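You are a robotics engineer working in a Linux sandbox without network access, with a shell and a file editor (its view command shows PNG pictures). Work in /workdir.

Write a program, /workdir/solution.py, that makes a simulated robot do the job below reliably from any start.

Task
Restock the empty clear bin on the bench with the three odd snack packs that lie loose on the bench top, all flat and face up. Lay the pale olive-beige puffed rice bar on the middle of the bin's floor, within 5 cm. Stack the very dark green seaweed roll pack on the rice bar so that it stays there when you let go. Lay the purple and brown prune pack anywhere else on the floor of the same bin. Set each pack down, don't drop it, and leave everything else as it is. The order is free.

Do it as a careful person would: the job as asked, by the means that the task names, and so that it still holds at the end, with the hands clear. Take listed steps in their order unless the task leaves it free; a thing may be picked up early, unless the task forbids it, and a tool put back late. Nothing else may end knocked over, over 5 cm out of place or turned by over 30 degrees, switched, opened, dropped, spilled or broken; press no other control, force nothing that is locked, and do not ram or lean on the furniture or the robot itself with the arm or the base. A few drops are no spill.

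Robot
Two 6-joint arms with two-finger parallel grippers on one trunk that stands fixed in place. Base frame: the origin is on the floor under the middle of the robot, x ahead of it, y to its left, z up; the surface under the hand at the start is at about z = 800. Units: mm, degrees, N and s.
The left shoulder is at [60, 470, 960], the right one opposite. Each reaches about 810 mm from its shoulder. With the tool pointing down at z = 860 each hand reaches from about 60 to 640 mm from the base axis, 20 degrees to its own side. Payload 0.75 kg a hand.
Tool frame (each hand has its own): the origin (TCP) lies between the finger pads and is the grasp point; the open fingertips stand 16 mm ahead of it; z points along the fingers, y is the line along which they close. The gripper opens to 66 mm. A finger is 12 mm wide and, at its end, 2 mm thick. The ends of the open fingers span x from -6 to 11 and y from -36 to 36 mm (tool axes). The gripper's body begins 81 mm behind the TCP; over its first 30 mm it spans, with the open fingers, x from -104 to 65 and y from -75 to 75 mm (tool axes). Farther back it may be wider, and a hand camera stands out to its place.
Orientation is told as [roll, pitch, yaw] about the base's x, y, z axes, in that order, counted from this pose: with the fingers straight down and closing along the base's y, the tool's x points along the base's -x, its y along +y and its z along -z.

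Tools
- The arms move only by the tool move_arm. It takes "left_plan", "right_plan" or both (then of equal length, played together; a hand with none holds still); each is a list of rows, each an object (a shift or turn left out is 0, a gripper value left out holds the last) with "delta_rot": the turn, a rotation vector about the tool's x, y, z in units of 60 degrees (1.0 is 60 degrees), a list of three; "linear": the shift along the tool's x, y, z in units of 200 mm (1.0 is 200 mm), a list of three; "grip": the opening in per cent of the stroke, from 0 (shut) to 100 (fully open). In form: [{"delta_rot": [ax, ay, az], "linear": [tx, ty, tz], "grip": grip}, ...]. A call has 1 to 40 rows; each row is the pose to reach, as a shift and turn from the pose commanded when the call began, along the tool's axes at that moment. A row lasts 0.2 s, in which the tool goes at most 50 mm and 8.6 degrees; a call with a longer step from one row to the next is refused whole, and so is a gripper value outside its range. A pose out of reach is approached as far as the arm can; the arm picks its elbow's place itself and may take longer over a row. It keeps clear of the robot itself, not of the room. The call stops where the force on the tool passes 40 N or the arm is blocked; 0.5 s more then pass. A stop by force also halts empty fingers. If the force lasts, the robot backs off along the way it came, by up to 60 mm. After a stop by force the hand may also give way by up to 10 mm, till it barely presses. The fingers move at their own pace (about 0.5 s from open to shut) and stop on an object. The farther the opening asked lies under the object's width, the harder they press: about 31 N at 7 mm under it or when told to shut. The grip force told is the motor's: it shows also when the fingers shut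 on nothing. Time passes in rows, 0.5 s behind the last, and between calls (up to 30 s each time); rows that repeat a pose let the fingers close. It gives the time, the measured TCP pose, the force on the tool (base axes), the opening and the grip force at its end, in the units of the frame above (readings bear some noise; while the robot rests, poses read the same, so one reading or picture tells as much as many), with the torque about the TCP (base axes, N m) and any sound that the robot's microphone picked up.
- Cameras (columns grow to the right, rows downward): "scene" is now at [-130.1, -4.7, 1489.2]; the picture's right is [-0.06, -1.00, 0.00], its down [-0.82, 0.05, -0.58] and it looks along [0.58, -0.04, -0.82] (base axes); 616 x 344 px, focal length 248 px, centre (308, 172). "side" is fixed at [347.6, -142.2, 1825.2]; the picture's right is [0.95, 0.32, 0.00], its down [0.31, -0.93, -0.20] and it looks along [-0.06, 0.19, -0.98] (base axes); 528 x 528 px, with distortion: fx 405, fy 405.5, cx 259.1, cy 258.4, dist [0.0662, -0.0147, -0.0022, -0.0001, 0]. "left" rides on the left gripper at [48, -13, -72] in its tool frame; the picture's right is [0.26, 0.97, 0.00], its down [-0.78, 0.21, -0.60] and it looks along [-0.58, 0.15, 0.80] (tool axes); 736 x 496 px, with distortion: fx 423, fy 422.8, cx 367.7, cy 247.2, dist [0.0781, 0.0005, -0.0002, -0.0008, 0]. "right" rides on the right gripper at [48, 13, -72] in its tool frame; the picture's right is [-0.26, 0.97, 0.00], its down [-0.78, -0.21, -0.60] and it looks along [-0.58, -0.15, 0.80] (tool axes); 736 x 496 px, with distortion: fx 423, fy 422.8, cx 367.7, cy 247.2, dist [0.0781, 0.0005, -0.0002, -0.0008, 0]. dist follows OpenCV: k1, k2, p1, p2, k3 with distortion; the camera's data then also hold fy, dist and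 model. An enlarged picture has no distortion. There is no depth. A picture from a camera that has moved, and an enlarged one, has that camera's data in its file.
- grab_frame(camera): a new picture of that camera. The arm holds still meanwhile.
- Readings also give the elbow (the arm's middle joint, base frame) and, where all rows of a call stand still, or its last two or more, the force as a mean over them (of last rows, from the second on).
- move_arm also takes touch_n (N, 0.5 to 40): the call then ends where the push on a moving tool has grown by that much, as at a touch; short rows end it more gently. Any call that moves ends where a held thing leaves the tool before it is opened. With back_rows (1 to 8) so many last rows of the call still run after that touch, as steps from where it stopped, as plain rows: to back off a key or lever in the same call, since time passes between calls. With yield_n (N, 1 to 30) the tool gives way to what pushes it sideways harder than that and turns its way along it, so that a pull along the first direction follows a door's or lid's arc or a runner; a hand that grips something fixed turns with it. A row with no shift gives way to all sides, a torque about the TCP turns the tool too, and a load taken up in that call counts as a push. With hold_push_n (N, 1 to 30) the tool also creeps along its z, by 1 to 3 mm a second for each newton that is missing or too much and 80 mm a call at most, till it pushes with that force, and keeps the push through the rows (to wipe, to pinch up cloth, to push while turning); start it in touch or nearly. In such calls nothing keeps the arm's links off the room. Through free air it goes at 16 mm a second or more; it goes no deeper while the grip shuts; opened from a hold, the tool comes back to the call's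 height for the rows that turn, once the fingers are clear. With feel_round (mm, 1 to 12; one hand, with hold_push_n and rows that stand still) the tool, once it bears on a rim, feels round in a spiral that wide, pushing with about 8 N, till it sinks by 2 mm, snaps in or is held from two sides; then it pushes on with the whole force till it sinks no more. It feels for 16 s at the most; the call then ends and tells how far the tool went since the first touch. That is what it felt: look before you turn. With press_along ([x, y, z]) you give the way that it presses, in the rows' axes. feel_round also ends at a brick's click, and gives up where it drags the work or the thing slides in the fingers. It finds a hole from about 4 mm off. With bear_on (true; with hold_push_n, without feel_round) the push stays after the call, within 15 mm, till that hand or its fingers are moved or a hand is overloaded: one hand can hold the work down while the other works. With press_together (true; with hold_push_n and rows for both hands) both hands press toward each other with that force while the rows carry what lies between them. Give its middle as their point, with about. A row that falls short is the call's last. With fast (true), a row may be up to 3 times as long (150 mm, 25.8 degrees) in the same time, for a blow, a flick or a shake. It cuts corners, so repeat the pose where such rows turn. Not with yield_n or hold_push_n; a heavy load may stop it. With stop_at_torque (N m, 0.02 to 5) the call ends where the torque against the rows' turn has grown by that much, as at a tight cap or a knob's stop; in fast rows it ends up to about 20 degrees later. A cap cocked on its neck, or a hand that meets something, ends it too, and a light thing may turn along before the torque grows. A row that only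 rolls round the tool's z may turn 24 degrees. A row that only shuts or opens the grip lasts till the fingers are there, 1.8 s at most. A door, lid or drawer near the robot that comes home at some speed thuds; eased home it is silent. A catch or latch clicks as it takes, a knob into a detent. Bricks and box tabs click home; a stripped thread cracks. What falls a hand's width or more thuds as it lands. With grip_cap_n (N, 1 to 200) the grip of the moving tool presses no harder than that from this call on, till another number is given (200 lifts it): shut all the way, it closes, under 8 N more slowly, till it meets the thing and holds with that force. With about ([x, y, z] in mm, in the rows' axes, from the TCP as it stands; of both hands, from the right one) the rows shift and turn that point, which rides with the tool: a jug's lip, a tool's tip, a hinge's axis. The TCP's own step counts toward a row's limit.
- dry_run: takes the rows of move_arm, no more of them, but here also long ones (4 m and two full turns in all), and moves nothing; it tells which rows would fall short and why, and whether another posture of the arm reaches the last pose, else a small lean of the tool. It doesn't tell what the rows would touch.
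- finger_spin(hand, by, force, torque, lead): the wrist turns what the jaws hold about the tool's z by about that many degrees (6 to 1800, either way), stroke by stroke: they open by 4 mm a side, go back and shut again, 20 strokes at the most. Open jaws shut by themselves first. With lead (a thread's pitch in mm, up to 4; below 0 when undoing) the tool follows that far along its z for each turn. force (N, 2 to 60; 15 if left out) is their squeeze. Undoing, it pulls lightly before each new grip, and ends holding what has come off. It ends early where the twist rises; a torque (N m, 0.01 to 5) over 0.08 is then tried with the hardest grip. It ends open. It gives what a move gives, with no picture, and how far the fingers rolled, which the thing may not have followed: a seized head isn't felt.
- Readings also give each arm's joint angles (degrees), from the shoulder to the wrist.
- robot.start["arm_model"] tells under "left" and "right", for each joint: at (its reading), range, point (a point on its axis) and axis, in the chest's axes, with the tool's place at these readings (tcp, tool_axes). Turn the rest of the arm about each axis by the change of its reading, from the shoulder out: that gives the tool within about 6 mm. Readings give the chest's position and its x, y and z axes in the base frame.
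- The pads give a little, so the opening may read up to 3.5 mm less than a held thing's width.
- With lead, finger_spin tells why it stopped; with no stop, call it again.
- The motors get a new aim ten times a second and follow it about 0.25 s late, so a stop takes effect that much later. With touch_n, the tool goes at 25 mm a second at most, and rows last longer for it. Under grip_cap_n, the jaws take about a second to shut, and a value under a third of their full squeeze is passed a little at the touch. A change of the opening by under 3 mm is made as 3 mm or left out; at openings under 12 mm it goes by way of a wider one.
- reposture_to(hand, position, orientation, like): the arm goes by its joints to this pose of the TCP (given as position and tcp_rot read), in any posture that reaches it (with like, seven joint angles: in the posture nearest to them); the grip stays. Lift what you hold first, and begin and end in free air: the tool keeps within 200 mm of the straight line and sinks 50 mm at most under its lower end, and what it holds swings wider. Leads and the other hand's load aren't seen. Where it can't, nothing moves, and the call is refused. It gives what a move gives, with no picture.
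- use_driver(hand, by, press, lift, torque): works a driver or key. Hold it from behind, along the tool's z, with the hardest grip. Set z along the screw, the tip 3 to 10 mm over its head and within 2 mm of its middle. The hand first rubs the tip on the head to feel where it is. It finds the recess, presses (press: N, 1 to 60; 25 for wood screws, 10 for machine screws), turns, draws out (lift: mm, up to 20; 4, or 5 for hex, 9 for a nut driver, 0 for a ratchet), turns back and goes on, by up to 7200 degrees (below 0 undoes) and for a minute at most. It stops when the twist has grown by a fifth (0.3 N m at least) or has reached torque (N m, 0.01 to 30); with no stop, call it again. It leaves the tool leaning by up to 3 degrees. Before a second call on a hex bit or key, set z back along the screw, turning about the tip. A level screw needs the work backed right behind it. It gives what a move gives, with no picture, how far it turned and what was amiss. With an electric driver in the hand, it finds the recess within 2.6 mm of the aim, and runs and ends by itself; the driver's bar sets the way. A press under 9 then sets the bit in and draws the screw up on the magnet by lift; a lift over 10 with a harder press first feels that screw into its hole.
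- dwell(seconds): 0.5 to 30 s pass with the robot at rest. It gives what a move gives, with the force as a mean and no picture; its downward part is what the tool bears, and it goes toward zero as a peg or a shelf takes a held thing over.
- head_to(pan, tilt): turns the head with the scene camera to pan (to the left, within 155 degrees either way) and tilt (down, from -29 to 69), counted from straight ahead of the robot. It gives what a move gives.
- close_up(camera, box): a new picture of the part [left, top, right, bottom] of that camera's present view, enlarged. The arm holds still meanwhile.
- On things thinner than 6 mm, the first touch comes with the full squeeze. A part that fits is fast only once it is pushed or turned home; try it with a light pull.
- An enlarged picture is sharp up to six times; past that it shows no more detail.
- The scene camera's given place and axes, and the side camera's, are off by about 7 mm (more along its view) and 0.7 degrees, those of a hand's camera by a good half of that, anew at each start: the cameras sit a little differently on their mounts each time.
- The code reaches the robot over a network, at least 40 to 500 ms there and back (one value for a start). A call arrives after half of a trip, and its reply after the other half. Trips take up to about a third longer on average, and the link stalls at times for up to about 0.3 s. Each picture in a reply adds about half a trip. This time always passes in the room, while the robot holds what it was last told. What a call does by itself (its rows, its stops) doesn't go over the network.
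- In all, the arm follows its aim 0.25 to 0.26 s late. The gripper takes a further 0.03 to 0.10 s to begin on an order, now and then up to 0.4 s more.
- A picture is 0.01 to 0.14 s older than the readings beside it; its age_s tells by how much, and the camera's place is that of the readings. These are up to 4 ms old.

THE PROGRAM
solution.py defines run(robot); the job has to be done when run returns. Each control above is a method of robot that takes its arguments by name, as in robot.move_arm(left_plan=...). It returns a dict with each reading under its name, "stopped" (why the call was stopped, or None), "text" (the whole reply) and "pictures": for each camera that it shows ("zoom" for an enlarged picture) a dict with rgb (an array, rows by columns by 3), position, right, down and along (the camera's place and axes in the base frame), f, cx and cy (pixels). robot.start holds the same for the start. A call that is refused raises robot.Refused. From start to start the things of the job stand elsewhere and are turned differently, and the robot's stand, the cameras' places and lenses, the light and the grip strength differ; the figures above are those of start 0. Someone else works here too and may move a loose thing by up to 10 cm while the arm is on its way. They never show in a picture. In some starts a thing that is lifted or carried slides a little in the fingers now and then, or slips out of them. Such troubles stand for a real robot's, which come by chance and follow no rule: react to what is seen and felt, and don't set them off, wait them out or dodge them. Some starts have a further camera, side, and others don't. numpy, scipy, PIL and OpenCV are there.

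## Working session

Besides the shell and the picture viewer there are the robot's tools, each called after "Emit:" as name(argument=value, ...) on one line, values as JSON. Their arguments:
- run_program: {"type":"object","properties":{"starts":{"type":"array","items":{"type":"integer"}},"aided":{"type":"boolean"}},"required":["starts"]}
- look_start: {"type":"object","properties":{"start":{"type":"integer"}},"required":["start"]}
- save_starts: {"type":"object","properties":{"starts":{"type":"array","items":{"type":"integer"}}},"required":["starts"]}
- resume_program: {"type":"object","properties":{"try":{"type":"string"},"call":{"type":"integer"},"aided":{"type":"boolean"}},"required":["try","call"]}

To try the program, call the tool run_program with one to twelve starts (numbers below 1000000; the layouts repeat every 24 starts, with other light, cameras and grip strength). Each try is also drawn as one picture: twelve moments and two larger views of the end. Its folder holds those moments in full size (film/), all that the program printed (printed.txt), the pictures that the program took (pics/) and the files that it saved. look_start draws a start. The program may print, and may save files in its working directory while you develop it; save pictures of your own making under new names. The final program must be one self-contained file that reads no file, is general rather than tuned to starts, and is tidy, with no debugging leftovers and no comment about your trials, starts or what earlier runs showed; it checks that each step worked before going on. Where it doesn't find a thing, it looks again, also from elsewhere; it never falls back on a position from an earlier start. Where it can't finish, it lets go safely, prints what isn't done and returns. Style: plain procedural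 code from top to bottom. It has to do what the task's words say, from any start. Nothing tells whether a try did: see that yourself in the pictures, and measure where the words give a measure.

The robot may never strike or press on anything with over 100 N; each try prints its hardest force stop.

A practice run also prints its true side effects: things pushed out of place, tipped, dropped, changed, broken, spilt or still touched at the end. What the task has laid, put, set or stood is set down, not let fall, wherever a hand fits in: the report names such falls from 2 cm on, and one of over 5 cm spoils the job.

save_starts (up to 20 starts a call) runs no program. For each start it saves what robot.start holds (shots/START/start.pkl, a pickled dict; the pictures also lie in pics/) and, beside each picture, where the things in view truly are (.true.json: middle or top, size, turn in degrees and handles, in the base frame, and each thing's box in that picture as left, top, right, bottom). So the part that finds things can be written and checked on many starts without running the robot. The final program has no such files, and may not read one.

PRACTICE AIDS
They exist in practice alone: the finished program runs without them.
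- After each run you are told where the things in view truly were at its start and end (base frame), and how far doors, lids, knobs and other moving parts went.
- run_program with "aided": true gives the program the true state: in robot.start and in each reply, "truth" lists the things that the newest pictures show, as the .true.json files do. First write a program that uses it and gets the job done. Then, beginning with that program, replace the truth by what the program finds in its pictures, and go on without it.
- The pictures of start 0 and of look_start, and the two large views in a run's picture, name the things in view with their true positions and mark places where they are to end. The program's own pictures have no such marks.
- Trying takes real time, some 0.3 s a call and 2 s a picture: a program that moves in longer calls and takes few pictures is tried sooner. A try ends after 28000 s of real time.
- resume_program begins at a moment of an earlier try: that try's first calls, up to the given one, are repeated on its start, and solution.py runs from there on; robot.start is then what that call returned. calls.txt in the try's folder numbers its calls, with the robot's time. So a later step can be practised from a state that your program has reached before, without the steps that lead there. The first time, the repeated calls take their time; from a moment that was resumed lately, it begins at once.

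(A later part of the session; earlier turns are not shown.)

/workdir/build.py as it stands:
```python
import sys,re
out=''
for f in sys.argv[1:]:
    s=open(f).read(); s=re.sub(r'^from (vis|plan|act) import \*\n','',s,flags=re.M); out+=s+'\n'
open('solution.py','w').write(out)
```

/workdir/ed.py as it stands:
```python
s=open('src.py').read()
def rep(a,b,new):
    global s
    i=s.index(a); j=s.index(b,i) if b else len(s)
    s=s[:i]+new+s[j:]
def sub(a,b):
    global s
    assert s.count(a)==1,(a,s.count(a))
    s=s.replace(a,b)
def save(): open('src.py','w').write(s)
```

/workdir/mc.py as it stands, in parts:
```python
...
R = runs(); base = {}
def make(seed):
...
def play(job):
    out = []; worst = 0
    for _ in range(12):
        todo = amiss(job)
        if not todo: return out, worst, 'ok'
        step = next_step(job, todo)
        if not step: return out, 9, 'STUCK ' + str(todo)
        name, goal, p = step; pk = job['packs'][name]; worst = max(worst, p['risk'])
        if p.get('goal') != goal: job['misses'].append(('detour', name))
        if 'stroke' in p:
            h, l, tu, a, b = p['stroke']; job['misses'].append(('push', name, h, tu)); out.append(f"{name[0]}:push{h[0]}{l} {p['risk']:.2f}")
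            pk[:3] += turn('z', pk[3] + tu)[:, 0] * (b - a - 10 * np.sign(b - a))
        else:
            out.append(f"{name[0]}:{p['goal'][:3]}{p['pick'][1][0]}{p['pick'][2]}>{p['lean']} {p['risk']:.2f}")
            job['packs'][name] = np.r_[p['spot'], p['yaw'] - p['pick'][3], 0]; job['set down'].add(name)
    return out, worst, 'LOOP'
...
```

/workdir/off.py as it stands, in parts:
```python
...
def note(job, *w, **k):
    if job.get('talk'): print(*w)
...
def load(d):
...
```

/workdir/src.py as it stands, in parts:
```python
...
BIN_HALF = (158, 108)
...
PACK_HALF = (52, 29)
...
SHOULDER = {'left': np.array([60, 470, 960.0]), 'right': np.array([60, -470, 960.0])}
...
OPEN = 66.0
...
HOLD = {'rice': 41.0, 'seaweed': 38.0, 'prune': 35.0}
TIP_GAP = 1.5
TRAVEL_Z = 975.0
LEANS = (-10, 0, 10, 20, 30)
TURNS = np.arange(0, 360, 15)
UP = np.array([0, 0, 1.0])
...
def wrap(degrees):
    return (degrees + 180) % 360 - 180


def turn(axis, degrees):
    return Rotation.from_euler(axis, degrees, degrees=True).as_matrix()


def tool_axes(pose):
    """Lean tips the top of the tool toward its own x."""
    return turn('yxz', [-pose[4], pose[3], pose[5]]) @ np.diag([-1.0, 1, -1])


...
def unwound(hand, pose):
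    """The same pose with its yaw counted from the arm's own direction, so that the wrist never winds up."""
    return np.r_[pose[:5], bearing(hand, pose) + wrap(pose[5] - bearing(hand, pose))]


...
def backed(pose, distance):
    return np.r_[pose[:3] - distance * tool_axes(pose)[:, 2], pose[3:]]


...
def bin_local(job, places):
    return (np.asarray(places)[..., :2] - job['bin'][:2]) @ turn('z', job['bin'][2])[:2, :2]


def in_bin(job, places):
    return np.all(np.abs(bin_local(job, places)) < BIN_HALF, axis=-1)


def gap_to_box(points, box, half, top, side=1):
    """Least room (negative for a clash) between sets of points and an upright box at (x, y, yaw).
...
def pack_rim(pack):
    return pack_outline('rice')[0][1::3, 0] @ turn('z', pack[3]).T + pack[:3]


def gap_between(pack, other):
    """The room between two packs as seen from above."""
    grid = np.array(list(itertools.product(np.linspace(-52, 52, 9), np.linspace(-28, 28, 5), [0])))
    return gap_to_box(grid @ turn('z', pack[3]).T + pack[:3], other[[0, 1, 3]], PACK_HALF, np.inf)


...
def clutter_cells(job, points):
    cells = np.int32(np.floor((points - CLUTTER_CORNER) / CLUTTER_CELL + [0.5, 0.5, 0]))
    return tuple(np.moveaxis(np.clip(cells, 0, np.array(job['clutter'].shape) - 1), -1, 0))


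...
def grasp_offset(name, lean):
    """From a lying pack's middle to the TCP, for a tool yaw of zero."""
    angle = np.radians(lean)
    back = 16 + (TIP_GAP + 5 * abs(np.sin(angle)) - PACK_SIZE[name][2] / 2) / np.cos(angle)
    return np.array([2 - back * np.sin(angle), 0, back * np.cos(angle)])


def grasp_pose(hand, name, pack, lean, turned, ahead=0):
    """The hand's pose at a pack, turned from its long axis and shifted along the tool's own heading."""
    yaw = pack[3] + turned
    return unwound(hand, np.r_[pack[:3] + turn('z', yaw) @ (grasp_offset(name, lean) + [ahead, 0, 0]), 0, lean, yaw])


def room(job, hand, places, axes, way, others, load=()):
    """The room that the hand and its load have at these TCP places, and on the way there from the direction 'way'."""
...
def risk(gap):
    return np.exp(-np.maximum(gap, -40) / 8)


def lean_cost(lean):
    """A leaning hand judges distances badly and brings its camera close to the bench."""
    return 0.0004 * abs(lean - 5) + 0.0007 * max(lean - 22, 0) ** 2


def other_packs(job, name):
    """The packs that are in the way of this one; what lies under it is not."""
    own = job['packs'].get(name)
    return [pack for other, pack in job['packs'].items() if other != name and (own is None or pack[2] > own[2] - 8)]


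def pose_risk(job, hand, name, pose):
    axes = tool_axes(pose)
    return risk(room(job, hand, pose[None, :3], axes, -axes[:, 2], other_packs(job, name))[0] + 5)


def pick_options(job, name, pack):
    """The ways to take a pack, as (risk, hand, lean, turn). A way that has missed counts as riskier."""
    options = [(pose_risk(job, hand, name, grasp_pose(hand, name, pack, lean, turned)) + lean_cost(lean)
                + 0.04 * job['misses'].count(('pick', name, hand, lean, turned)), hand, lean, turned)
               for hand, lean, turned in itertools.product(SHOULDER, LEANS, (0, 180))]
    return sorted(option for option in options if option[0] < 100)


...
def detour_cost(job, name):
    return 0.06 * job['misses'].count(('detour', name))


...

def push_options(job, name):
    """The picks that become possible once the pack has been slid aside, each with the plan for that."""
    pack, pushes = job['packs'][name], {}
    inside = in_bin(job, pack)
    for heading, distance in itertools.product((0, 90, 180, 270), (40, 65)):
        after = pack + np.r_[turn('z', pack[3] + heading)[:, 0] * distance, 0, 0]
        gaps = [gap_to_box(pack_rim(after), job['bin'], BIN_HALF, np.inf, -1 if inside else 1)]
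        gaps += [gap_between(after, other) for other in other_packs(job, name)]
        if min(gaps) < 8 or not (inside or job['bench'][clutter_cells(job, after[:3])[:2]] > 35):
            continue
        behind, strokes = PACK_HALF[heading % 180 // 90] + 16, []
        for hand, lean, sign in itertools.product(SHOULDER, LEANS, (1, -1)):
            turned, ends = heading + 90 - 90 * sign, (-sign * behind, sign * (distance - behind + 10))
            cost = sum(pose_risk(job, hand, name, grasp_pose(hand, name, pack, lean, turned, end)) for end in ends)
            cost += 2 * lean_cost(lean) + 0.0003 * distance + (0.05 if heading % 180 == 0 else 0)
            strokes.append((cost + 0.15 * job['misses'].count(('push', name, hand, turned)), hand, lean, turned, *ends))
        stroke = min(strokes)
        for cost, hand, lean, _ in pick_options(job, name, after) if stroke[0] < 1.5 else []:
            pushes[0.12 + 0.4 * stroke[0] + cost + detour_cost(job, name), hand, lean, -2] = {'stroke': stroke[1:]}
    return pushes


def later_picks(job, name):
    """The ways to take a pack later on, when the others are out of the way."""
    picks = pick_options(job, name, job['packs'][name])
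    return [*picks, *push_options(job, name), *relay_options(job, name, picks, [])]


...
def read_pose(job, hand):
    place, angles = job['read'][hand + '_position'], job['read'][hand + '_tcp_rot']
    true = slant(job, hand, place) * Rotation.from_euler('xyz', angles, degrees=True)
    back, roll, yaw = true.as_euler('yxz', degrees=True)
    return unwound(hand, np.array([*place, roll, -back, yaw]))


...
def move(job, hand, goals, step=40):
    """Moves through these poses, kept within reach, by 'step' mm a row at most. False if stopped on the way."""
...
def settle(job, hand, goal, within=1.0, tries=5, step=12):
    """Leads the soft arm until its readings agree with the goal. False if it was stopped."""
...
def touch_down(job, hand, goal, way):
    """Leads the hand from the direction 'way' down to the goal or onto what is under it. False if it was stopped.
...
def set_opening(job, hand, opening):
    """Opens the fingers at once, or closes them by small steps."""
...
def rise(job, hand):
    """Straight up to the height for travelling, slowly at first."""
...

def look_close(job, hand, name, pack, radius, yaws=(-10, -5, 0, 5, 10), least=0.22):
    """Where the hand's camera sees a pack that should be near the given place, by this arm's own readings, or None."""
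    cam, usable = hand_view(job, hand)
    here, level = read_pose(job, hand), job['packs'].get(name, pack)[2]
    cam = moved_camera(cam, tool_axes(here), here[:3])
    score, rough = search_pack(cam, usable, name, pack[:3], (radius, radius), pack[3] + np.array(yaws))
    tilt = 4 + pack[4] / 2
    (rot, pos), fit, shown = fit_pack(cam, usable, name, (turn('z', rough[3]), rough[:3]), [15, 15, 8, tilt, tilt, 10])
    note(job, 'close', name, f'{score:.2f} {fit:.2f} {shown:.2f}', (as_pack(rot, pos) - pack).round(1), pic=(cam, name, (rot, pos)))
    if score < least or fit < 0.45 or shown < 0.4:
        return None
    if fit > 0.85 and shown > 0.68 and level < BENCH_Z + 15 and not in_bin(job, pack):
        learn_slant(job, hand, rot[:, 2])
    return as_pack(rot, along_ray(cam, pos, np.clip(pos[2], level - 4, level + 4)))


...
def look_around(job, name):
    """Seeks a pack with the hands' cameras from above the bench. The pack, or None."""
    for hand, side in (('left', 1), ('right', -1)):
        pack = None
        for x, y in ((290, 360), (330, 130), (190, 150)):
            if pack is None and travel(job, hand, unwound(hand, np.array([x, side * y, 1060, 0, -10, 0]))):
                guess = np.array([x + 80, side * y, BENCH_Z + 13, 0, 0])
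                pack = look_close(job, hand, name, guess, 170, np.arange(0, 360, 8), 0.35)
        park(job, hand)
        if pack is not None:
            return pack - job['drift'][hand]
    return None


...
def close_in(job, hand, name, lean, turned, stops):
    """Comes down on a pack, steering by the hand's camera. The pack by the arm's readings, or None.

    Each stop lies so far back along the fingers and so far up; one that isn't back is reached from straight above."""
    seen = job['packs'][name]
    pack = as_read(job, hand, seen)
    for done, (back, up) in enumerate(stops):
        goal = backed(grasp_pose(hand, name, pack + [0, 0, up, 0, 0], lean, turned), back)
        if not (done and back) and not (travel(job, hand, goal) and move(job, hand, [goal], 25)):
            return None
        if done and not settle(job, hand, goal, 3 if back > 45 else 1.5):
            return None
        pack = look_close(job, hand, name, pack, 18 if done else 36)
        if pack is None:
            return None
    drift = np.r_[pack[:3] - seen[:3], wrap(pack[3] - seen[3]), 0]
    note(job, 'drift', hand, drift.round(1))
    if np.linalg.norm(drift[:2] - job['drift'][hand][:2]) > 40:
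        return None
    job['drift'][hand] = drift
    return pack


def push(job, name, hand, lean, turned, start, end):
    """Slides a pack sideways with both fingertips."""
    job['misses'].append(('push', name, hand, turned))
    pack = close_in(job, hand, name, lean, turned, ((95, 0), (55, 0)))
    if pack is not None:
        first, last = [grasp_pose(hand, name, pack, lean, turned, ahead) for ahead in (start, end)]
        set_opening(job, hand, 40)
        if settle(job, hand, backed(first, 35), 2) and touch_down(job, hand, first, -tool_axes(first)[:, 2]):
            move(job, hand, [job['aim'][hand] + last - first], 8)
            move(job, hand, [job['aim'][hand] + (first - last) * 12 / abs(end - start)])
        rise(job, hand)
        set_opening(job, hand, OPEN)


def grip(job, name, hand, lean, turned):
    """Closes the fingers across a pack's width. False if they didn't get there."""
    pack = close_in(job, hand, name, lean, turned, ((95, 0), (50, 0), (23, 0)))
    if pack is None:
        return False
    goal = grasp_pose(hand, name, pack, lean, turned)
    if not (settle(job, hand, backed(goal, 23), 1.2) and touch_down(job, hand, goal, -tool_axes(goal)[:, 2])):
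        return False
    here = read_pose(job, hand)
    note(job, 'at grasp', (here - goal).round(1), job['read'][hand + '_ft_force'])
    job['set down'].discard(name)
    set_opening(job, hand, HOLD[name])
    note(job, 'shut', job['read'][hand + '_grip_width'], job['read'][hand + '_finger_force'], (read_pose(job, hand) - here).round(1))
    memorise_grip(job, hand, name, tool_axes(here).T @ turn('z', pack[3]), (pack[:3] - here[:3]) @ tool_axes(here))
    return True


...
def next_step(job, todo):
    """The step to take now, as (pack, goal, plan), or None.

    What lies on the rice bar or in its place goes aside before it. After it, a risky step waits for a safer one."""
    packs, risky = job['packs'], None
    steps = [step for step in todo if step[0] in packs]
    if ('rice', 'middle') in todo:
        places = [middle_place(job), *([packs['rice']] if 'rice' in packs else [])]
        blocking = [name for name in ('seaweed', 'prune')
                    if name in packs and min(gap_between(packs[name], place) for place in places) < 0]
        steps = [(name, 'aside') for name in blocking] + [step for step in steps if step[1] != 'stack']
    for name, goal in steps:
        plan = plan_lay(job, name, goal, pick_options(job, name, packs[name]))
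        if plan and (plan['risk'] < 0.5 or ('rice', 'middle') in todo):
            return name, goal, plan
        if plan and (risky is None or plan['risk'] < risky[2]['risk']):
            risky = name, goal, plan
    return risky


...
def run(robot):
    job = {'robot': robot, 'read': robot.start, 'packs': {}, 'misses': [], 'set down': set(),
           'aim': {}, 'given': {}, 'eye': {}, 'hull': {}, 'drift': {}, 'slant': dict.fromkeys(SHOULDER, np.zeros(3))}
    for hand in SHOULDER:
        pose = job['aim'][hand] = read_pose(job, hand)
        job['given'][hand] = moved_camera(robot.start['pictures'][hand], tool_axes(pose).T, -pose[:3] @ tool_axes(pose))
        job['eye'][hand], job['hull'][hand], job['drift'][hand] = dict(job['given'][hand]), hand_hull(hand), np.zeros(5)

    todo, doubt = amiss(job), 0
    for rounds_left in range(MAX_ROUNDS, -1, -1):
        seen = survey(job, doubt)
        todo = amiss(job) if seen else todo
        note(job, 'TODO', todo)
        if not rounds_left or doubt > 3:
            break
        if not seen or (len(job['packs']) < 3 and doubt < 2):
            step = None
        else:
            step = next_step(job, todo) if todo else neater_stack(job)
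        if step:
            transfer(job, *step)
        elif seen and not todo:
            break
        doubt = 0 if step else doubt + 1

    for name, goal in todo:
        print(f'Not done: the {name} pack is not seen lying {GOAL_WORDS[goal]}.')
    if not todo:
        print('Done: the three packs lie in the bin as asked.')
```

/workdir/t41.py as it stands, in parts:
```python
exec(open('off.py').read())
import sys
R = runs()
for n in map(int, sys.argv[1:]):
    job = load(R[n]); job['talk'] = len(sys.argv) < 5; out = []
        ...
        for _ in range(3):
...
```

View /workdir/my/a.png

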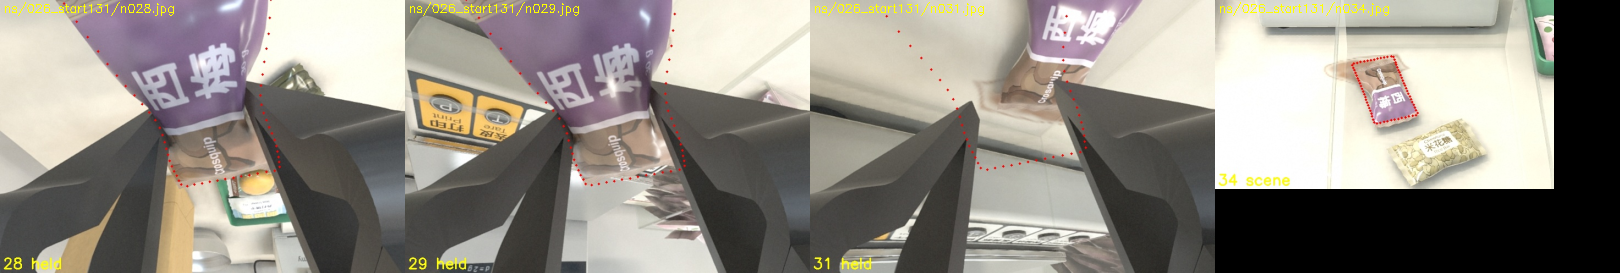

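```bash
cd /workdir; cat my/probe.py; cat > e.py <<'E'
exec(open('ed.py').read())
rep('def push_options(job, name):', 'def later_picks', '''def best_stroke(job, name, heading, distance, behind, up):
    """The safest way to lead the fingertips from 'behind' a pack's middle along a heading: its risk and the stroke."""
    pack, strokes = job['packs'][name] + [0, 0, up, 0, 0], []
    for hand, lean, sign in itertools.product(SHOULDER, LEANS, (1, -1)):
        turned, ends = heading + 90 - 90 * sign, (-sign * behind, sign * (distance - behind + 10))
        cost = sum(pose_risk(job, hand, name, grasp_pose(hand, name, pack, lean, turned, end)) for end in ends)
        cost += 2 * lean_cost(lean) + 0.0003 * distance + 0.15 * job['misses'].count(('push', name, hand, turned, up))
        strokes.append((cost, (hand, lean, turned, up, *ends)))
    return min(strokes)


def push_options(job, name):
    """The picks that become possible once the pack has been slid aside, each with the plan for that.

    The fingertips push it from behind or, where they don't fit in there, draw it along by its top."""
    pack, pushes = job['packs'][name], {}
    inside = in_bin(job, pack)
    ways = [(heading, 0, 0.02 * (heading % 180 == 0)) for heading in range(0, 360, 90)]
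    ways += [(heading, DRAG_UP, 0.2) for heading in range(0, 360, 30)]
    for (heading, up, extra), distance in itertools.product(ways, (40, 65)):
        after = pack + np.r_[turn('z', pack[3] + heading)[:, 0] * distance, 0, 0]
        gaps = [gap_to_box(pack_rim(after), job['bin'], BIN_HALF, np.inf, -1 if inside else 1)]
        gaps += [gap_between(after, other) for other in other_packs(job, name)]
        if min(gaps) < 8 or not (inside or job['bench'][clutter_cells(job, after[:3])[:2]] > 35):
            continue
        behind = 12 if up else PACK_HALF[heading % 180 // 90] + 16
        effort, stroke = best_stroke(job, name, heading, distance, behind, up)
        for cost, hand, lean, _ in pick_options(job, name, after) if effort < 1.5 else []:
            pushes[0.12 + extra + 0.4 * effort + cost + detour_cost(job, name), hand, lean, -2] = {'stroke': stroke}
    return pushes


''')
sub('''def push(job, name, hand, lean, turned, start, end):
    """Slides a pack sideways with both fingertips."""
    job['misses'].append(('push', name, hand, turned))''', '''def push(job, name, hand, lean, turned, up, start, end):
    """Slides a pack sideways with both fingertips, held 'up' from what it lies on."""
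    job['misses'].append(('push', name, hand, turned, up))''')
sub("first, last = [grasp_pose(hand, name, pack, lean, turned, ahead) for ahead in (start, end)]", "first, last = [grasp_pose(hand, name, pack + [0, 0, up, 0, 0], lean, turned, ahead) for ahead in (start, end)]")
sub("TIP_GAP = 1.5\n", "TIP_GAP = 1.5\nDRAG_UP = 9\n")
save()
E
python e.py; sed -i "s/h, l, tu, a, b = p\['stroke'\]; job\['misses'\].append(('push', name, h, tu)); out.append(f\"{name\[0\]}:push{h\[0\]}{l}/h, l, tu, up, a, b = p['stroke']; job['misses'].append(('push', name, h, tu, up)); out.append(f\"{name[0]}:{'drag' if up else 'push'}{h[0]}{l}/" mc.py; sed -i "s/h, l, tu, a, b = p\['stroke'\]/h, l, tu, up, a, b = p['stroke']/" t41.py
cat > t50.py <<'E'
exec(open('mc.py').read().split("if __name__")[0])
job = load('runs/026_start131'); job['talk'] = True
job['packs'] = {'seaweed': np.array([404., -307., 811., -57., 3.]), 'prune': np.array([470., 6., 815., -163., 3.]), 'rice': np.array([371., -56., 818., -62., 3.])}
job['set down'] = {'rice'}; t = time.time(); print(job['bin'], play(job), time.time() - t)
E
OMP_NUM_THREADS=1 python t50.py; awk '$2!="ok" || $3>0.9' my/mc0.txt | tail -n +12 | cut -c1-150; wc -l my/mc0.txt
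```

```text
def run(robot):
    job = {'robot': robot, 'read': robot.start, 'aim': {}, 'slant': dict.fromkeys(SHOULDER, np.zeros(3))}
    hand = HAND
    job['aim'][hand] = base = read_pose(job, hand)
    def show(tag):
        r = job['read']; print(tag, r['t'], r[hand + '_position'], r[hand + '_ft_force'], r['stopped'], [l for l in r['text'].splitlines() if not re.match(r'(t|left_|right_|chest|head|right joints|left joints)', l)])
    show('start')
    for kind, n in (('hold', 1), ('hold', 3), ('touch', 3), ('touch', 6)):
        settle(job, hand, backed(base, 23), 1.2); settle(job, hand, backed(base, 3), 1.5, 1, 4); show('above')
        if kind == 'hold':
            job['read'] = robot.move_arm(**{hand + '_plan': [{}] * 8}, hold_push_n=n)
        else:
            job['read'] = robot.move_arm(**{hand + '_plan': [{'linear': [0, 0, 1.5 * k / 200]} for k in range(1, 13)]}, touch_n=n)
        show(f'{kind} {n}'); rest(job); show('rest'); job['aim'][hand] = read_pose(job, hand)
    set_opening(job, hand, 35); show('shut'); print(job['read'][hand + '_finger_force'])
    move(job, hand, [raised(base, base[2] + 35)], 12); move(job, hand, [raised(base, base[2] + 150)], 30); rest(job)
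    print(true_of(robot.grab_frame(camera=hand)), job['read'][hand + '_finger_force'])
import re
HAND = 'right'
plan prune aside risk 5.8 5.8 5.72 ('right', 30, 180) [72. 24.] 20 44
plan seaweed stack risk 0.32 0.33 0.25 ('right', 30, 0) [-28.  -4.] 20 314
plan prune aside risk 5.86 5.86 5.72 ('right', 30, 180) [84. 24.] 20 44
[399. -52.  -1.] (['s:star30>20 0.32'], 9, "STUCK [('prune', 'aside')]") 6.5671467781066895
92 STUCK [('rice', 'middle'), ('seaweed', 'stack')] 9.00 [11, 96, 148] p:asil10>20 0.34
95 STUCK [('rice', 'middle'), ('seaweed', 'stack')] 9.00 [46, 18, 172] p:asir10>20 0.56
96 STUCK [('prune', 'aside')] 9.00 [85, 179, 5] r:midl10>10 0.08 s:star10>20 0.05
99 STUCK [('rice', 'middle'), ('seaweed', 'stack')] 9.00 [127, 64, 222] p:asir-10>-10 0.42
100 my/mc0.txt
```

```bash
cd /workdir; pkill -f mc.py; cat > t51.py <<'E'
exec(open('mc.py').read().split("if __name__")[0])
def table(job, name):
    pack = job['packs'][name]; inside = in_bin(job, pack)
    print(name, pack.round(), 'local', bin_local(job, pack).round(), 'picks', [(round(p[0], 2), *p[1:]) for p in pick_options(job, name, pack)[:2]])
    ways = [(h, 0) for h in range(0, 360, 90)] + [(h, DRAG_UP) for h in range(0, 360, 30)]
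    for (heading, up), distance in itertools.product(ways, (40, 65)):
        after = pack + np.r_[turn('z', pack[3] + heading)[:, 0] * distance, 0, 0]
        gaps = [gap_to_box(pack_rim(after), job['bin'], BIN_HALF, np.inf, -1 if inside else 1)] + [gap_between(after, o) for o in other_packs(job, name)]
        if min(gaps) < 0: continue
        e, s = best_stroke(job, name, heading, distance, 12 if up else PACK_HALF[heading % 180 // 90] + 16, up)
        p = pick_options(job, name, after)
        print(' ', heading, up, distance, 'gap', round(float(min(gaps))), 'effort %.2f' % e, s[:3], 'pick', (round(p[0][0], 2), *p[0][1:]) if p else None)
if __name__ == '__main__':
    job = load('runs/026_start131')
    job['packs'] = {'prune': np.array([470., 6., 815., -163., 3.]), 'rice': np.array([371., -56., 818., -62., 3.])}
    table(job, 'prune')
    for seed, name in ((57, 'prune'), (84, 'rice'), (99, 'rice'), (95, 'rice')):
        job = make(seed); print(seed, job['bin'], {k: v.round() for k, v in job['packs'].items()}, [(round(p[0], 2), *p[1:]) for p in pick_options(job, name, job['packs'][name])[:2]])
E
python t51.py
```

```text
prune [ 470.    6.  815. -163.    3.] local [70. 59.] picks [(np.float64(5.72), 'left', 30, 180), (np.float64(5.72), 'right', 30, 180)]
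  90 0 40 gap 20 effort 150.58 ('right', 30, 270) pick (np.float64(0.09), 'right', 20, 180)
  90 0 65 gap 13 effort 150.55 ('right', 20, 270) pick (np.float64(0.1), 'right', 20, 180)
  60 9 40 gap 5 effort 0.20 ('right', 20, 240) pick (np.float64(0.08), 'right', 20, 180)
  90 9 40 gap 20 effort 6.36 ('right', 30, 270) pick (np.float64(0.09), 'right', 20, 180)
  90 9 65 gap 13 effort 14.78 ('right', 30, 270) pick (np.float64(0.1), 'right', 20, 180)
  120 9 40 gap 3 effort 169.20 ('left', 30, 120) pick (np.float64(0.25), 'right', 30, 180)
57 [392.  -4.  -1.] {'rice': array([386., 355., 814., -57.,   0.]), 'seaweed': array([ 295., -256.,  811.,   81.,    0.]), 'prune': array([ 481., -393.,  811.,   32.,    0.])} [(np.float64(2.83), 'right', 20, 0), (np.float64(7.58), 'right', 10, 0)]
84 [396.    6.   -0.5] {'rice': array([463., 315., 814., -78.,   0.]), 'seaweed': array([ 339., -226.,  811.,   88.,    0.]), 'prune': array([ 315., -390.,  811.,   31.,    0.])} [(np.float64(4.78), 'left', 30, 180), (np.float64(10.99), 'left', 20, 180)]
99 [340.   55.  180.5] {'rice': array([414., 328., 814., 170.,   0.]), 'seaweed': array([ 415., -160.,  811.,   20.,    0.]), 'prune': array([ 427., -327.,  811.,  -91.,    0.])} [(np.float64(2.16), 'left', 10, 180), (np.float64(41.07), 'left', 0, 180)]
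95 [400.1 113.9  -4. ] {'rice': array([515., 313., 814., -43.,   0.]), 'seaweed': array([388., -68., 811., 100.,   0.]), 'prune': array([ 327., -219.,  811.,   59.,    0.])} [(np.float64(12.81), 'left', -10, 0), (np.float64(17.7), 'left', 0, 0)]
```

```bash
cd /workdir; cat > e.py <<'E'
exec(open('ed.py').read())
rep('def best_stroke(', 'def later_picks', '''def free_slides(job, name):
    """The ways in which a pack can be slid, as (heading, whether by its top, the fingertips' first and last shift, place).

    The fingertips push it from behind or, where they don't fit in there, draw it along by its top."""
    pack, slides = job['packs'][name], []
    inside = in_bin(job, pack)
    for heading, distance in itertools.product(range(0, 360, 30), (40, 65)):
        way = turn('z', pack[3] + heading)[:, 0]
        after = pack + np.r_[way * distance, 0, 0]
        gaps = [gap_to_box(pack_rim(after), job['bin'], BIN_HALF, np.inf, -1 if inside else 1)]
        gaps += [gap_between(after, other) for other in other_packs(job, name)]
        if min(gaps) < 8 or not (inside or job['bench'][clutter_cells(job, after[:3])[:2]] > 35):
            continue
        slides.append((heading, True, DRAG_UP * UP - 10 * way, DRAG_UP * UP + (distance - 5) * way, after))
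        if heading % 90 == 0:
            behind = PACK_HALF[heading % 180 // 90] + 16
            slides.append((heading, False, -behind * way, (distance - behind + 10) * way, after))
    return slides


def push_options(job, name):
    """The picks that become possible once the pack has been slid aside, each with the plan for that."""
    slides, pushes = free_slides(job, name), {}
    if not slides:
        return pushes
    headings, by_top, firsts, lasts, afters = map(np.array, zip(*slides))
    ways, efforts = list(itertools.product(SHOULDER, LEANS, range(0, 360, 30))), []
    for hand, lean, turned in ways:
        pose = grasp_pose(hand, name, job['packs'][name], lean, turned)
        effort = sum(pose_risk(job, hand, name, pose, shifts) for shifts in (firsts, lasts)) + 2 * lean_cost(lean)
        effort += np.where(by_top, 0.5, 0.05 * (headings % 180 == 0) + 9 * ((headings - turned) % 180 > 0))
        efforts.append(effort + 0.15 * job['misses'].count(('push', name, hand, turned)))
    efforts = np.array(efforts) + 0.0003 * np.linalg.norm(lasts - firsts, axis=1)
    for k in np.argsort(efforts.min(0))[:12]:
        effort, stroke = efforts[:, k].min(), (*ways[efforts[:, k].argmin()], firsts[k], lasts[k])
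        for cost, hand, lean, _ in pick_options(job, name, afters[k]) if effort < 2.5 else []:
            pushes[0.12 + 0.4 * effort + cost + detour_cost(job, name), hand, lean, -2] = {'stroke': stroke}
    return pushes


''')
sub('''def grasp_pose(hand, name, pack, lean, turned, ahead=0):
    """The hand's pose at a pack, turned from its long axis and shifted along the tool's own heading."""
    yaw = pack[3] + turned
    return unwound(hand, np.r_[pack[:3] + turn('z', yaw) @ (grasp_offset(name, lean) + [ahead, 0, 0]), 0, lean, yaw])''',
'''def grasp_pose(hand, name, pack, lean, turned):
    """The hand's pose at a pack, turned from its long axis."""
    yaw = pack[3] + turned
    return unwound(hand, np.r_[pack[:3] + turn('z', yaw) @ grasp_offset(name, lean), 0, lean, yaw])''')
sub('''def pose_risk(job, hand, name, pose):
    axes = tool_axes(pose)
    return risk(room(job, hand, pose[None, :3], axes, -axes[:, 2], other_packs(job, name))[0] + 5)''',
'''def pose_risk(job, hand, name, pose, shifts=((0, 0, 0),)):
    axes = tool_axes(pose)
    return risk(room(job, hand, pose[:3] + shifts, axes, -axes[:, 2], other_packs(job, name)) + 5)''')
sub("grasp_pose(hand, name, pack, lean, turned)) + lean_cost(lean)", "grasp_pose(hand, name, pack, lean, turned))[0] + lean_cost(lean)")
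rep('def push(job', 'def grip(', '''def push(job, name, hand, lean, turned, first, last):
    """Slides a pack with both fingertips, which go from the first to the last shift off its middle."""
    job['misses'].append(('push', name, hand, turned))
    pack = close_in(job, hand, name, lean, turned, ((95, 0), (55, 0)))
    if pack is not None:
        start, stroke = grasp_pose(hand, name, pack + np.r_[first, 0, 0], lean, turned), np.r_[last - first, 0, 0, 0]
        set_opening(job, hand, 26 if first[2] else 40)
        if settle(job, hand, backed(start, 35), 2) and touch_down(job, hand, start, -tool_axes(start)[:, 2]):
            note(job, 'stroke', (read_pose(job, hand) - start).round(1), job['read'][hand + '_ft_force'])
            move(job, hand, [job['aim'][hand] + stroke], 8)
            note(job, 'stroke', (read_pose(job, hand) - start - stroke).round(1), job['read'][hand + '_ft_force'])
            if not first[2]:
                move(job, hand, [job['aim'][hand] - 12 * stroke / np.linalg.norm(stroke)])
        rise(job, hand)
        set_opening(job, hand, OPEN)


''')
save()
m = open('mc.py').read(); i = m.index("            h, l, tu, up, a, b"); j = m.index("        else:\n            out.append")
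open('mc.py', 'w').write(m[:i] + """            h, l, tu, a, b = p['stroke']; job['misses'].append(('push', name, h, tu)); out.append(f"{name[0]}:{'drag' if a[2] else 'push'}{h[0]}{l} {p['risk']:.2f}")
            pk[:3] += (b - a) * (1 - (5 if a[2] else 10) / np.linalg.norm(b - a))
""" + m[j:])
E
python e.py; export OMP_NUM_THREADS=1; python t50.py | tail -1; (python mc.py - 50 54 57 77 84 92 27 44 & python mc.py - 95 96 99 55 58 60 66; wait) | cut -c1-170
```

```text
[399. -52.  -1.] (['s:star30>20 0.32', 'p:dragr20 0.72', 'p:asir20>20 0.21'], np.float64(0.7208613224999771), 'ok') 10.375657081604004
50 ok 0.66 [138, 5, 236] r:midl20>10 0.66 p:asir0>0 0.10 s:dragr20 0.46 s:star20>20 0.10
95 ok 0.89 [46, 18, 172] r:dragl20 0.89 r:midl20>20 0.24 p:benr0>0 0.37 p:asil30>20 0.15 s:star20>30 0.22
54 ok 0.44 [5, 151, 6] r:dragl20 0.38 r:midl20>20 0.03 p:dragr20 0.44 p:asir20>20 0.07 s:star-10>-10 0.05
96 ok 0.82 [85, 179, 5] r:midl10>10 0.08 s:star10>20 0.05 p:dragr20 0.82 p:asir0>0 0.44
57 ok 0.67 [193, 92, 229] r:midl10>10 0.05 s:star10>10 0.01 p:dragr20 0.67 p:asir10>10 0.10
99 ok 0.47 [127, 64, 222] r:dragl30 0.47 r:midl10>20 0.08 p:asir20>20 0.22 s:star10>10 0.04
77 ok 0.46 [39, 79, 14] r:midl20>20 0.04 s:star10>10 0.01 p:dragr20 0.46 p:asir-10>-10 0.09
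55 ok 1.50 [7, 173, 72] r:midl10>20 1.50 p:asil20>20 0.08 s:star20>30 0.18
58 ok 0.64 [57, 55, 33] r:midl20>20 0.05 s:star20>30 0.16 p:dragr-10 0.64 p:asir20>20 0.24
84 ok 0.73 [146, 73, 238] r:dragl30 0.73 r:midl20>20 0.11 p:asir10>10 0.11 s:star10>10 0.03
92 ok 0.88 [11, 96, 148] r:dragr30 0.88 r:midr20>20 0.07 p:asil10>20 0.10 s:star10>10 0.04
60 ok 0.42 [14, 254, 175] r:dragl20 0.42 r:midl20>20 0.06 p:asir10>10 0.31 s:star10>10 0.05
27 ok 0.39 [6, 195, 9] r:dragl20 0.39 r:midl10>20 0.04 p:asir20>20 0.35 s:star20>20 0.05
66 ok 0.44 [18, 34, 104] r:dragl20 0.44 r:midl10>10 0.07 p:asir10>10 0.08 s:star10>20 0.31
44 ok 0.50 [99, 17, 51] r:midl20>20 0.02 p:asir20>20 0.07 s:dragr20 0.50 s:star-10>-10 0.05
```

```bash
cd /workdir; cat > my/resume.py <<'E'
_run = run
def run(robot):
    robot.move_arm(right_plan=[{'grip': 100}], left_plan=[{'grip': 100}]); r = robot.dwell(seconds=0.5)
    r['pictures'] = {h: robot.grab_frame(camera=h)['pictures'][h] for h in SHOULDER}
    robot.start = r
    _run(robot)
E
python build.py src.py dev.py my/resume.py; sed -i "s/'set down': set()/'set down': {'rice'}/" solution.py; OMP_NUM_THREADS=1 nohup python t41.py 4 8 9 13 17 20 7 23 > my/t41.txt 2>&1 &
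```

```text
(no output)
```

Emit:
resume_program(try="026_start131", call=118, aided=false)

```text
start 131: the program ran to its end; ended at 495 s after 206 calls; force stops 0; side effects: none; picture: runs/027_start131/film.png
truly, at the start (base frame, mm): puffed rice bar middle [358.0, 243.0, 814.0], turned -100.0 degrees; egg yolk cake bin top [400.0, -50.0, 804.0], turned -90.0 degrees; seaweed roll pack middle [409.0, -308.0, 811.0], turned -57.0 degrees; prune pack middle [279.0, -357.0, 811.0], turned -177.0 degrees; egg yolk cake bin middle [398.0, -50.0, 862.0], turned -90.0 degrees; egg cake pack middle [556.0, -338.0, 819.0], turned -93.0 degrees; bayberry sachet middle [565.0, -237.0, 812.0], turned -86.0 degrees; bayberry key middle [621.0, 15.0, 880.0], slid to -0.0 (shut 0.0, open 2.0); cracker key middle [621.0, -27.0, 880.0], slid to -0.0 (shut 0.0, open 2.0); egg cake key middle [621.0, 57.0, 880.0], slid to -0.0 (shut 0.0, open 2.0); tare key middle [621.0, -69.0, 880.0], slid to -0.0 (shut 0.0, open 2.0); ginger key middle [621.0, 99.0, 880.0], slid to -0.0 (shut 0.0, open 2.0); returns tray middle [600.0, -295.0, 815.0], turned -90.0 degrees; print key middle [621.0, -111.0, 880.0], slid to -0.0 (shut 0.0, open 2.0); wafer key middle [621.0, 141.0, 880.0], slid to -0.0 (shut 0.0, open 2.0); soda cracker pack middle [645.0, -340.0, 816.0], turned -88.0 degrees
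truly, at the end (base frame, mm): puffed rice bar middle [375.0, -60.0, 816.0]; egg yolk cake bin top [398.0, -55.0, 804.0], turned -90.0 degrees; seaweed roll pack middle [378.0, -59.0, 836.0]; prune pack middle [470.0, -29.0, 813.0]; bayberry sachet middle [567.0, 399.0, 880.0], turned 61.0 degrees; bayberry sachet middle [589.0, 416.0, 897.0], turned -92.0 degrees; bayberry sachet middle [563.0, 384.0, 846.0], turned -149.0 degrees; bayberry sachet middle [624.0, 400.0, 905.0], turned -74.0 degrees; bayberry sachet middle [540.0, 288.0, 849.0], turned 173.0 degrees; bayberry sachet middle [570.0, 402.0, 813.0], turned 68.0 degrees; paper bag middle [590.0, -550.0, 890.0]; bayberry sachet middle [602.0, 295.0, 888.0], turned 150.0 degrees; bayberry sachet middle [657.0, 417.0, 905.0], turned 88.0 degrees; bayberry sachet middle [553.0, 283.0, 825.0], turned -91.0 degrees; egg cake pack middle [556.0, -338.0, 819.0], turned -93.0 degrees; bayberry sachet middle [604.0, 283.0, 848.0], turned 100.0 degrees
truly, parts that move: bayberry key slides from 0 (shut) to 2 (open) mm: -0 at the start, -0 to -0 on the way, -0 at the end; cracker key slides from 0 (shut) to 2 (open) mm: -0 at the start, -0 to -0 on the way, -0 at the end; egg cake key slides from 0 (shut) to 2 (open) mm: -0 at the start, -0 to -0 on the way, -0 at the end; tare key slides from 0 (shut) to 2 (open) mm: -0 at the start, -0 to -0 on the way, -0 at the end; ginger key slides from 0 (shut) to 2 (open) mm: -0 at the start, -0 to -0 on the way, -0 at the end; print key slides from 0 (shut) to 2 (open) mm: -0 at the start, -0 to -0 on the way, -0 at the end; wafer key slides from 0 (shut) to 2 (open) mm: -0 at the start, -0 to -0 on the way, -0 at the end; top middle bench drawer slides from 0 (shut) to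 400 (open) mm: 0 at the start, 0 to 0 on the way, 0 at the end
Done: the three packs lie in the bin as asked.
```

```bash
cd /workdir; grep -E "plan|STOP|packs|down|drift|at grasp|stroke|bin |close" runs/027_start131/notes.txt | cut -c1-170 | sed -n '/stroke/,$p' | head -30;  grep -E "plan|packs" runs/027_start131/notes.txt | cut -c1-170| head -8; cat my/t41.txt | cut -c1-250
```

```text
233 stroke [-0.9 -0.2 -0.3 0.2 0. 0.1] [-2.3, 1.0, 6.7]
236 stroke [ 3. -3.1 -7.4 1.1 0.2 -0.5] [12.8, 7.1, -1.3]
249 bin 0.95 [397. -52. -0.5] #8
249 packs {'seaweed': ([ 348., -281., 811., -58., 10.]), 'prune': ([ 470., 6., 815., -163., 2.]), 'rice': ([371., -56., 818., -62., 3.])} #12
249 plan prune push risk 0.7 0.7 ('right', 30, 240, ([-3. , 9.54, 9. ]), ([ 10.51, -33.38, 9. ]))
249 plan seaweed stack risk 0.06 0.06 0.04 ('right', 10, 180) [-26. -4.] 10 314
265 close rice 0.55 1.00 0.62 [-2.8 -1.2 -3.7 1. -1.7] #13
271 close rice 0.45 0.91 0.69 [5.6 3.4 5.9 0.1 2.4] #14
271 drift right [ 3.5 -6.3 2.6 -3.4 0. ]
284 close seaweed 0.44 1.00 0.71 [-3.1 2.4 6.8 -0.1 -3.1] #15
288 close seaweed 0.42 1.00 0.72 [-0.3 -3.5 2. -0.3 -2.1] #16
292 close seaweed 0.42 0.94 0.75 [ 1.3 -0.9 -0.8 -0.1 -1.8] #17
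292 drift right [ 0.1 -4.7 3.2 -4. 0. ]
300 at grasp [ 0.3 0.5 -0.2 0. 0. -0. ] [2.0, 1.8, 0.9]
324 bin 0.95 [397. -52. -0.5] #20
324 packs {'prune': ([ 470., 6., 815., -163., 3.]), 'rice': ([371., -56., 818., -62., 3.])} #23
331 plan seaweed stack risk 0.06 0.06 0.04 ('right', 10, 180) [-26. -4.] 10 314
346 down [-0.2 -0.6 1.2 -0.3 -0. -0.3] [-2.1, -1.3, 4.2]
356 bin 0.95 [397. -52. -0.5] #26
356 packs {'seaweed': ([372., -53., 837., 134., 3.]), 'prune': ([ 470., 6., 815., -163., 4.]), 'rice': ([371., -56., 818., -62., 3.])} #32
356 plan prune push risk 0.74 0.74 ('right', 30, 240, ([-2.96, 9.55, 9. ]), ([ 10.37, -33.43, 9. ]))
374 close prune 0.45 0.86 0.62 [-24.6 -14.3 4.4 -11.2 0.5] #33
378 close prune 0.37 0.48 0.85 [ 15.9 -8.1 -0.5 353.1 1.3] #34
378 drift right [ -4.5 -26.2 3.5 -21.5 0. ]
393 stroke [-1.2 -0.5 0.6 -0.2 -0.1 -0.2] [-11.7, -11.9, 5.7]
395 stroke [ -3. 5.4 -10.9 0.7 -0.4 0.3] [12.4, 15.3, -2.5]
406 bin 0.95 [397. -52. -0.5] #35
406 packs {'seaweed': ([374., -56., 837., 118., 3.]), 'prune': ([ 476., -25., 815., -152., 7.]), 'rice': ([371., -56., 818., -62., 3.])} #41
406 plan prune aside risk 0.19 0.19 0.09 ('right', 20, 180) [72. 24.] 20 44
423 close prune 0.31 0.88 0.62 [-11.5 8.2 -6.2 19.6 6.9] #42
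192 packs {'seaweed': ([ 404., -307., 811., -57., 3.]), 'prune': ([ 470., 6., 815., -163., 3.]), 'rice': ([371., -56., 818., -62., 3.])} #5
192 plan prune push risk 0.65 0.65 ('right', 30, 240, ([-2.99, 9.54, 9. ]), ([ 10.45, -33.4 , 9. ]))
192 plan seaweed push risk 0.44 0.44 ('right', -10, 210, ([ 8.88, -4.6 , 9. ]), ([-53.28, 27.6 , 9. ]))
249 packs {'seaweed': ([ 348., -281., 811., -58., 10.]), 'prune': ([ 470., 6., 815., -163., 2.]), 'rice': ([371., -56., 818., -62., 3.])} #12
249 plan prune push risk 0.7 0.7 ('right', 30, 240, ([-3. , 9.54, 9. ]), ([ 10.51, -33.38, 9. ]))
249 plan seaweed stack risk 0.06 0.06 0.04 ('right', 10, 180) [-26. -4.] 10 314
324 packs {'prune': ([ 470., 6., 815., -163., 3.]), 'rice': ([371., -56., 818., -62., 3.])} #23
331 plan seaweed stack risk 0.06 0.06 0.04 ('right', 10, 180) [-26. -4.] 10 314
Traceback (most recent call last):
  File "/workdir/t41.py", line 10, in <module>
    if 'stroke' in p: out.append(f"{name[0]}:push {p['stroke']} r{p['risk']:.2f} {t:.0f}s"); h, l, tu, up, a, b = p['stroke']; pk = job['packs'][name]; pk[:3] += turn('z', pk[3] + tu)[:, 0] * (b - a - 10 * np.sign(b - a)); job['misses'].append(('deto
                                                                                             ^^^^^^^^^^^^^^^^^^
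ValueError: not enough values to unpack (expected 6, got 5)
```

```bash
cd /workdir; cat > e.py <<'E'
exec(open('ed.py').read())
sub("DRAG_UP = 9\n", "")
sub("slides.append((heading, True, DRAG_UP * UP - 10 * way, DRAG_UP * UP + (distance - 5) * way, after))", "slides.append((heading, True, 10 * UP - 10 * way, 14 * UP + (distance - 5) * way, after))")
sub("pack = look_close(job, hand, name, pack, 18 if done else 36)", "pack = look_close(job, hand, name, pack, *((18, 10) if done else (36, 20)))")
sub("def look_close(job, hand, name, pack, radius, yaws=(-10, -5, 0, 5, 10), least=0.22):", "def look_close(job, hand, name, pack, radius, swing, least=0.22):")
sub("(radius, radius), pack[3] + np.array(yaws))", "(radius, radius), pack[3] + np.arange(-swing, swing + 1, 5))")
sub("look_close(job, hand, name, guess, 170, np.arange(0, 360, 8), 0.35)", "look_close(job, hand, name, guess, 170, 180, 0.35)")
sub("drift = np.r_[pack[:3] - seen[:3], wrap(pack[3] - seen[3]), 0]", "drift = np.r_[pack[:3] - seen[:3], np.clip(wrap(pack[3] - seen[3]), -12, 12), 0]")
sub("(plan['risk'] < 0.5 or ('rice', 'middle') in todo)", "(plan['risk'] < 0.5 or ('rice', 'middle') in todo or in_bin(job, packs[name]))")
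save()
E
python e.py; cat > t41.py <<'E'
exec(open('mc.py').read().split("if __name__")[0])
for n in map(int, sys.argv[1:]):
    t = time.time(); out, worst, res = play(load(R[n])); print(n, res, ' '.join(out), f'{time.time() - t:.0f}s', flush=True)
E
export OMP_NUM_THREADS=1; (python t41.py 0 1 2 3 4 5 6 7 8 9 10 11 & python t41.py 12 13 14 15 16 17 18 19 20 21 22 23; wait) | sort -n
```

```text
0 ok r:midl20>10 0.08 p:asir0>0 0.13 s:star20>20 0.04 7s
1 ok r:midl20>20 0.06 p:asir20>20 0.06 s:star-10>-10 0.16 8s
2 ok r:midl0>10 0.14 p:asir0>0 0.11 s:star10>20 0.19 7s
3 ok r:midl20>20 0.05 p:asir20>20 0.27 s:star10>10 0.03 9s
4 ok r:pushl30 0.30 r:midl10>10 0.05 p:asir10>10 0.08 s:star10>10 0.06 12s
5 ok r:midl10>10 0.04 p:asir10>10 0.08 s:star10>10 0.04 8s
6 ok r:midl20>20 0.11 p:asir10>20 0.09 s:star-10>-10 0.07 7s
7 ok r:midl10>20 0.07 p:asir10>20 0.28 s:stal30>20 0.16 7s
8 ok r:dragl20 0.37 r:midl20>20 0.03 p:asir10>20 0.09 s:star20>20 0.08 12s
9 ok r:midl10>10 0.04 p:dragr20 0.42 p:asir10>10 0.08 s:star10>10 0.04 10s
10 ok r:midl10>20 0.07 p:asir10>10 0.16 s:star20>30 0.15 8s
11 ok r:midl20>20 0.02 p:asir10>20 0.08 s:star20>20 0.06 7s
12 ok r:midl20>20 0.02 p:asir20>20 0.06 s:star10>10 0.08 8s
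13 ok r:dragl10 0.51 r:midl20>10 0.12 p:asir10>20 0.10 s:star20>20 0.09 11s
14 ok r:midl10>20 0.04 p:asir10>10 0.08 s:star10>10 0.10 7s
15 ok r:midl20>10 0.10 p:asir-10>-10 0.08 s:star10>10 0.10 8s
16 ok r:midl10>20 0.04 p:asir20>20 0.08 s:star-10>-10 0.05 8s
17 ok r:dragl20 0.44 r:midl10>10 0.10 p:asir10>10 0.15 s:star20>30 0.18 10s
18 ok r:midl10>10 0.06 p:asir20>10 0.12 s:star20>20 0.05 7s
19 ok r:midl20>20 0.06 p:asir20>20 0.11 s:star10>10 0.03 8s
20 ok r:midl20>20 0.02 p:dragr20 0.41 p:asir20>20 0.07 s:star-10>-10 0.05 8s
21 ok r:midl10>10 0.04 p:asir10>10 0.08 s:star10>10 0.04 7s
22 ok r:midl20>20 0.03 p:asir10>20 0.08 s:star-10>-10 0.05 7s
23 ok r:midl20>20 0.05 p:asir20>30 0.21 s:benr10>10 0.32 s:stal30>20 0.10 9s
```

```bash
cd /workdir; cp src.py src_v7.py; python build.py src.py dev.py
```

```text
(no output)
```

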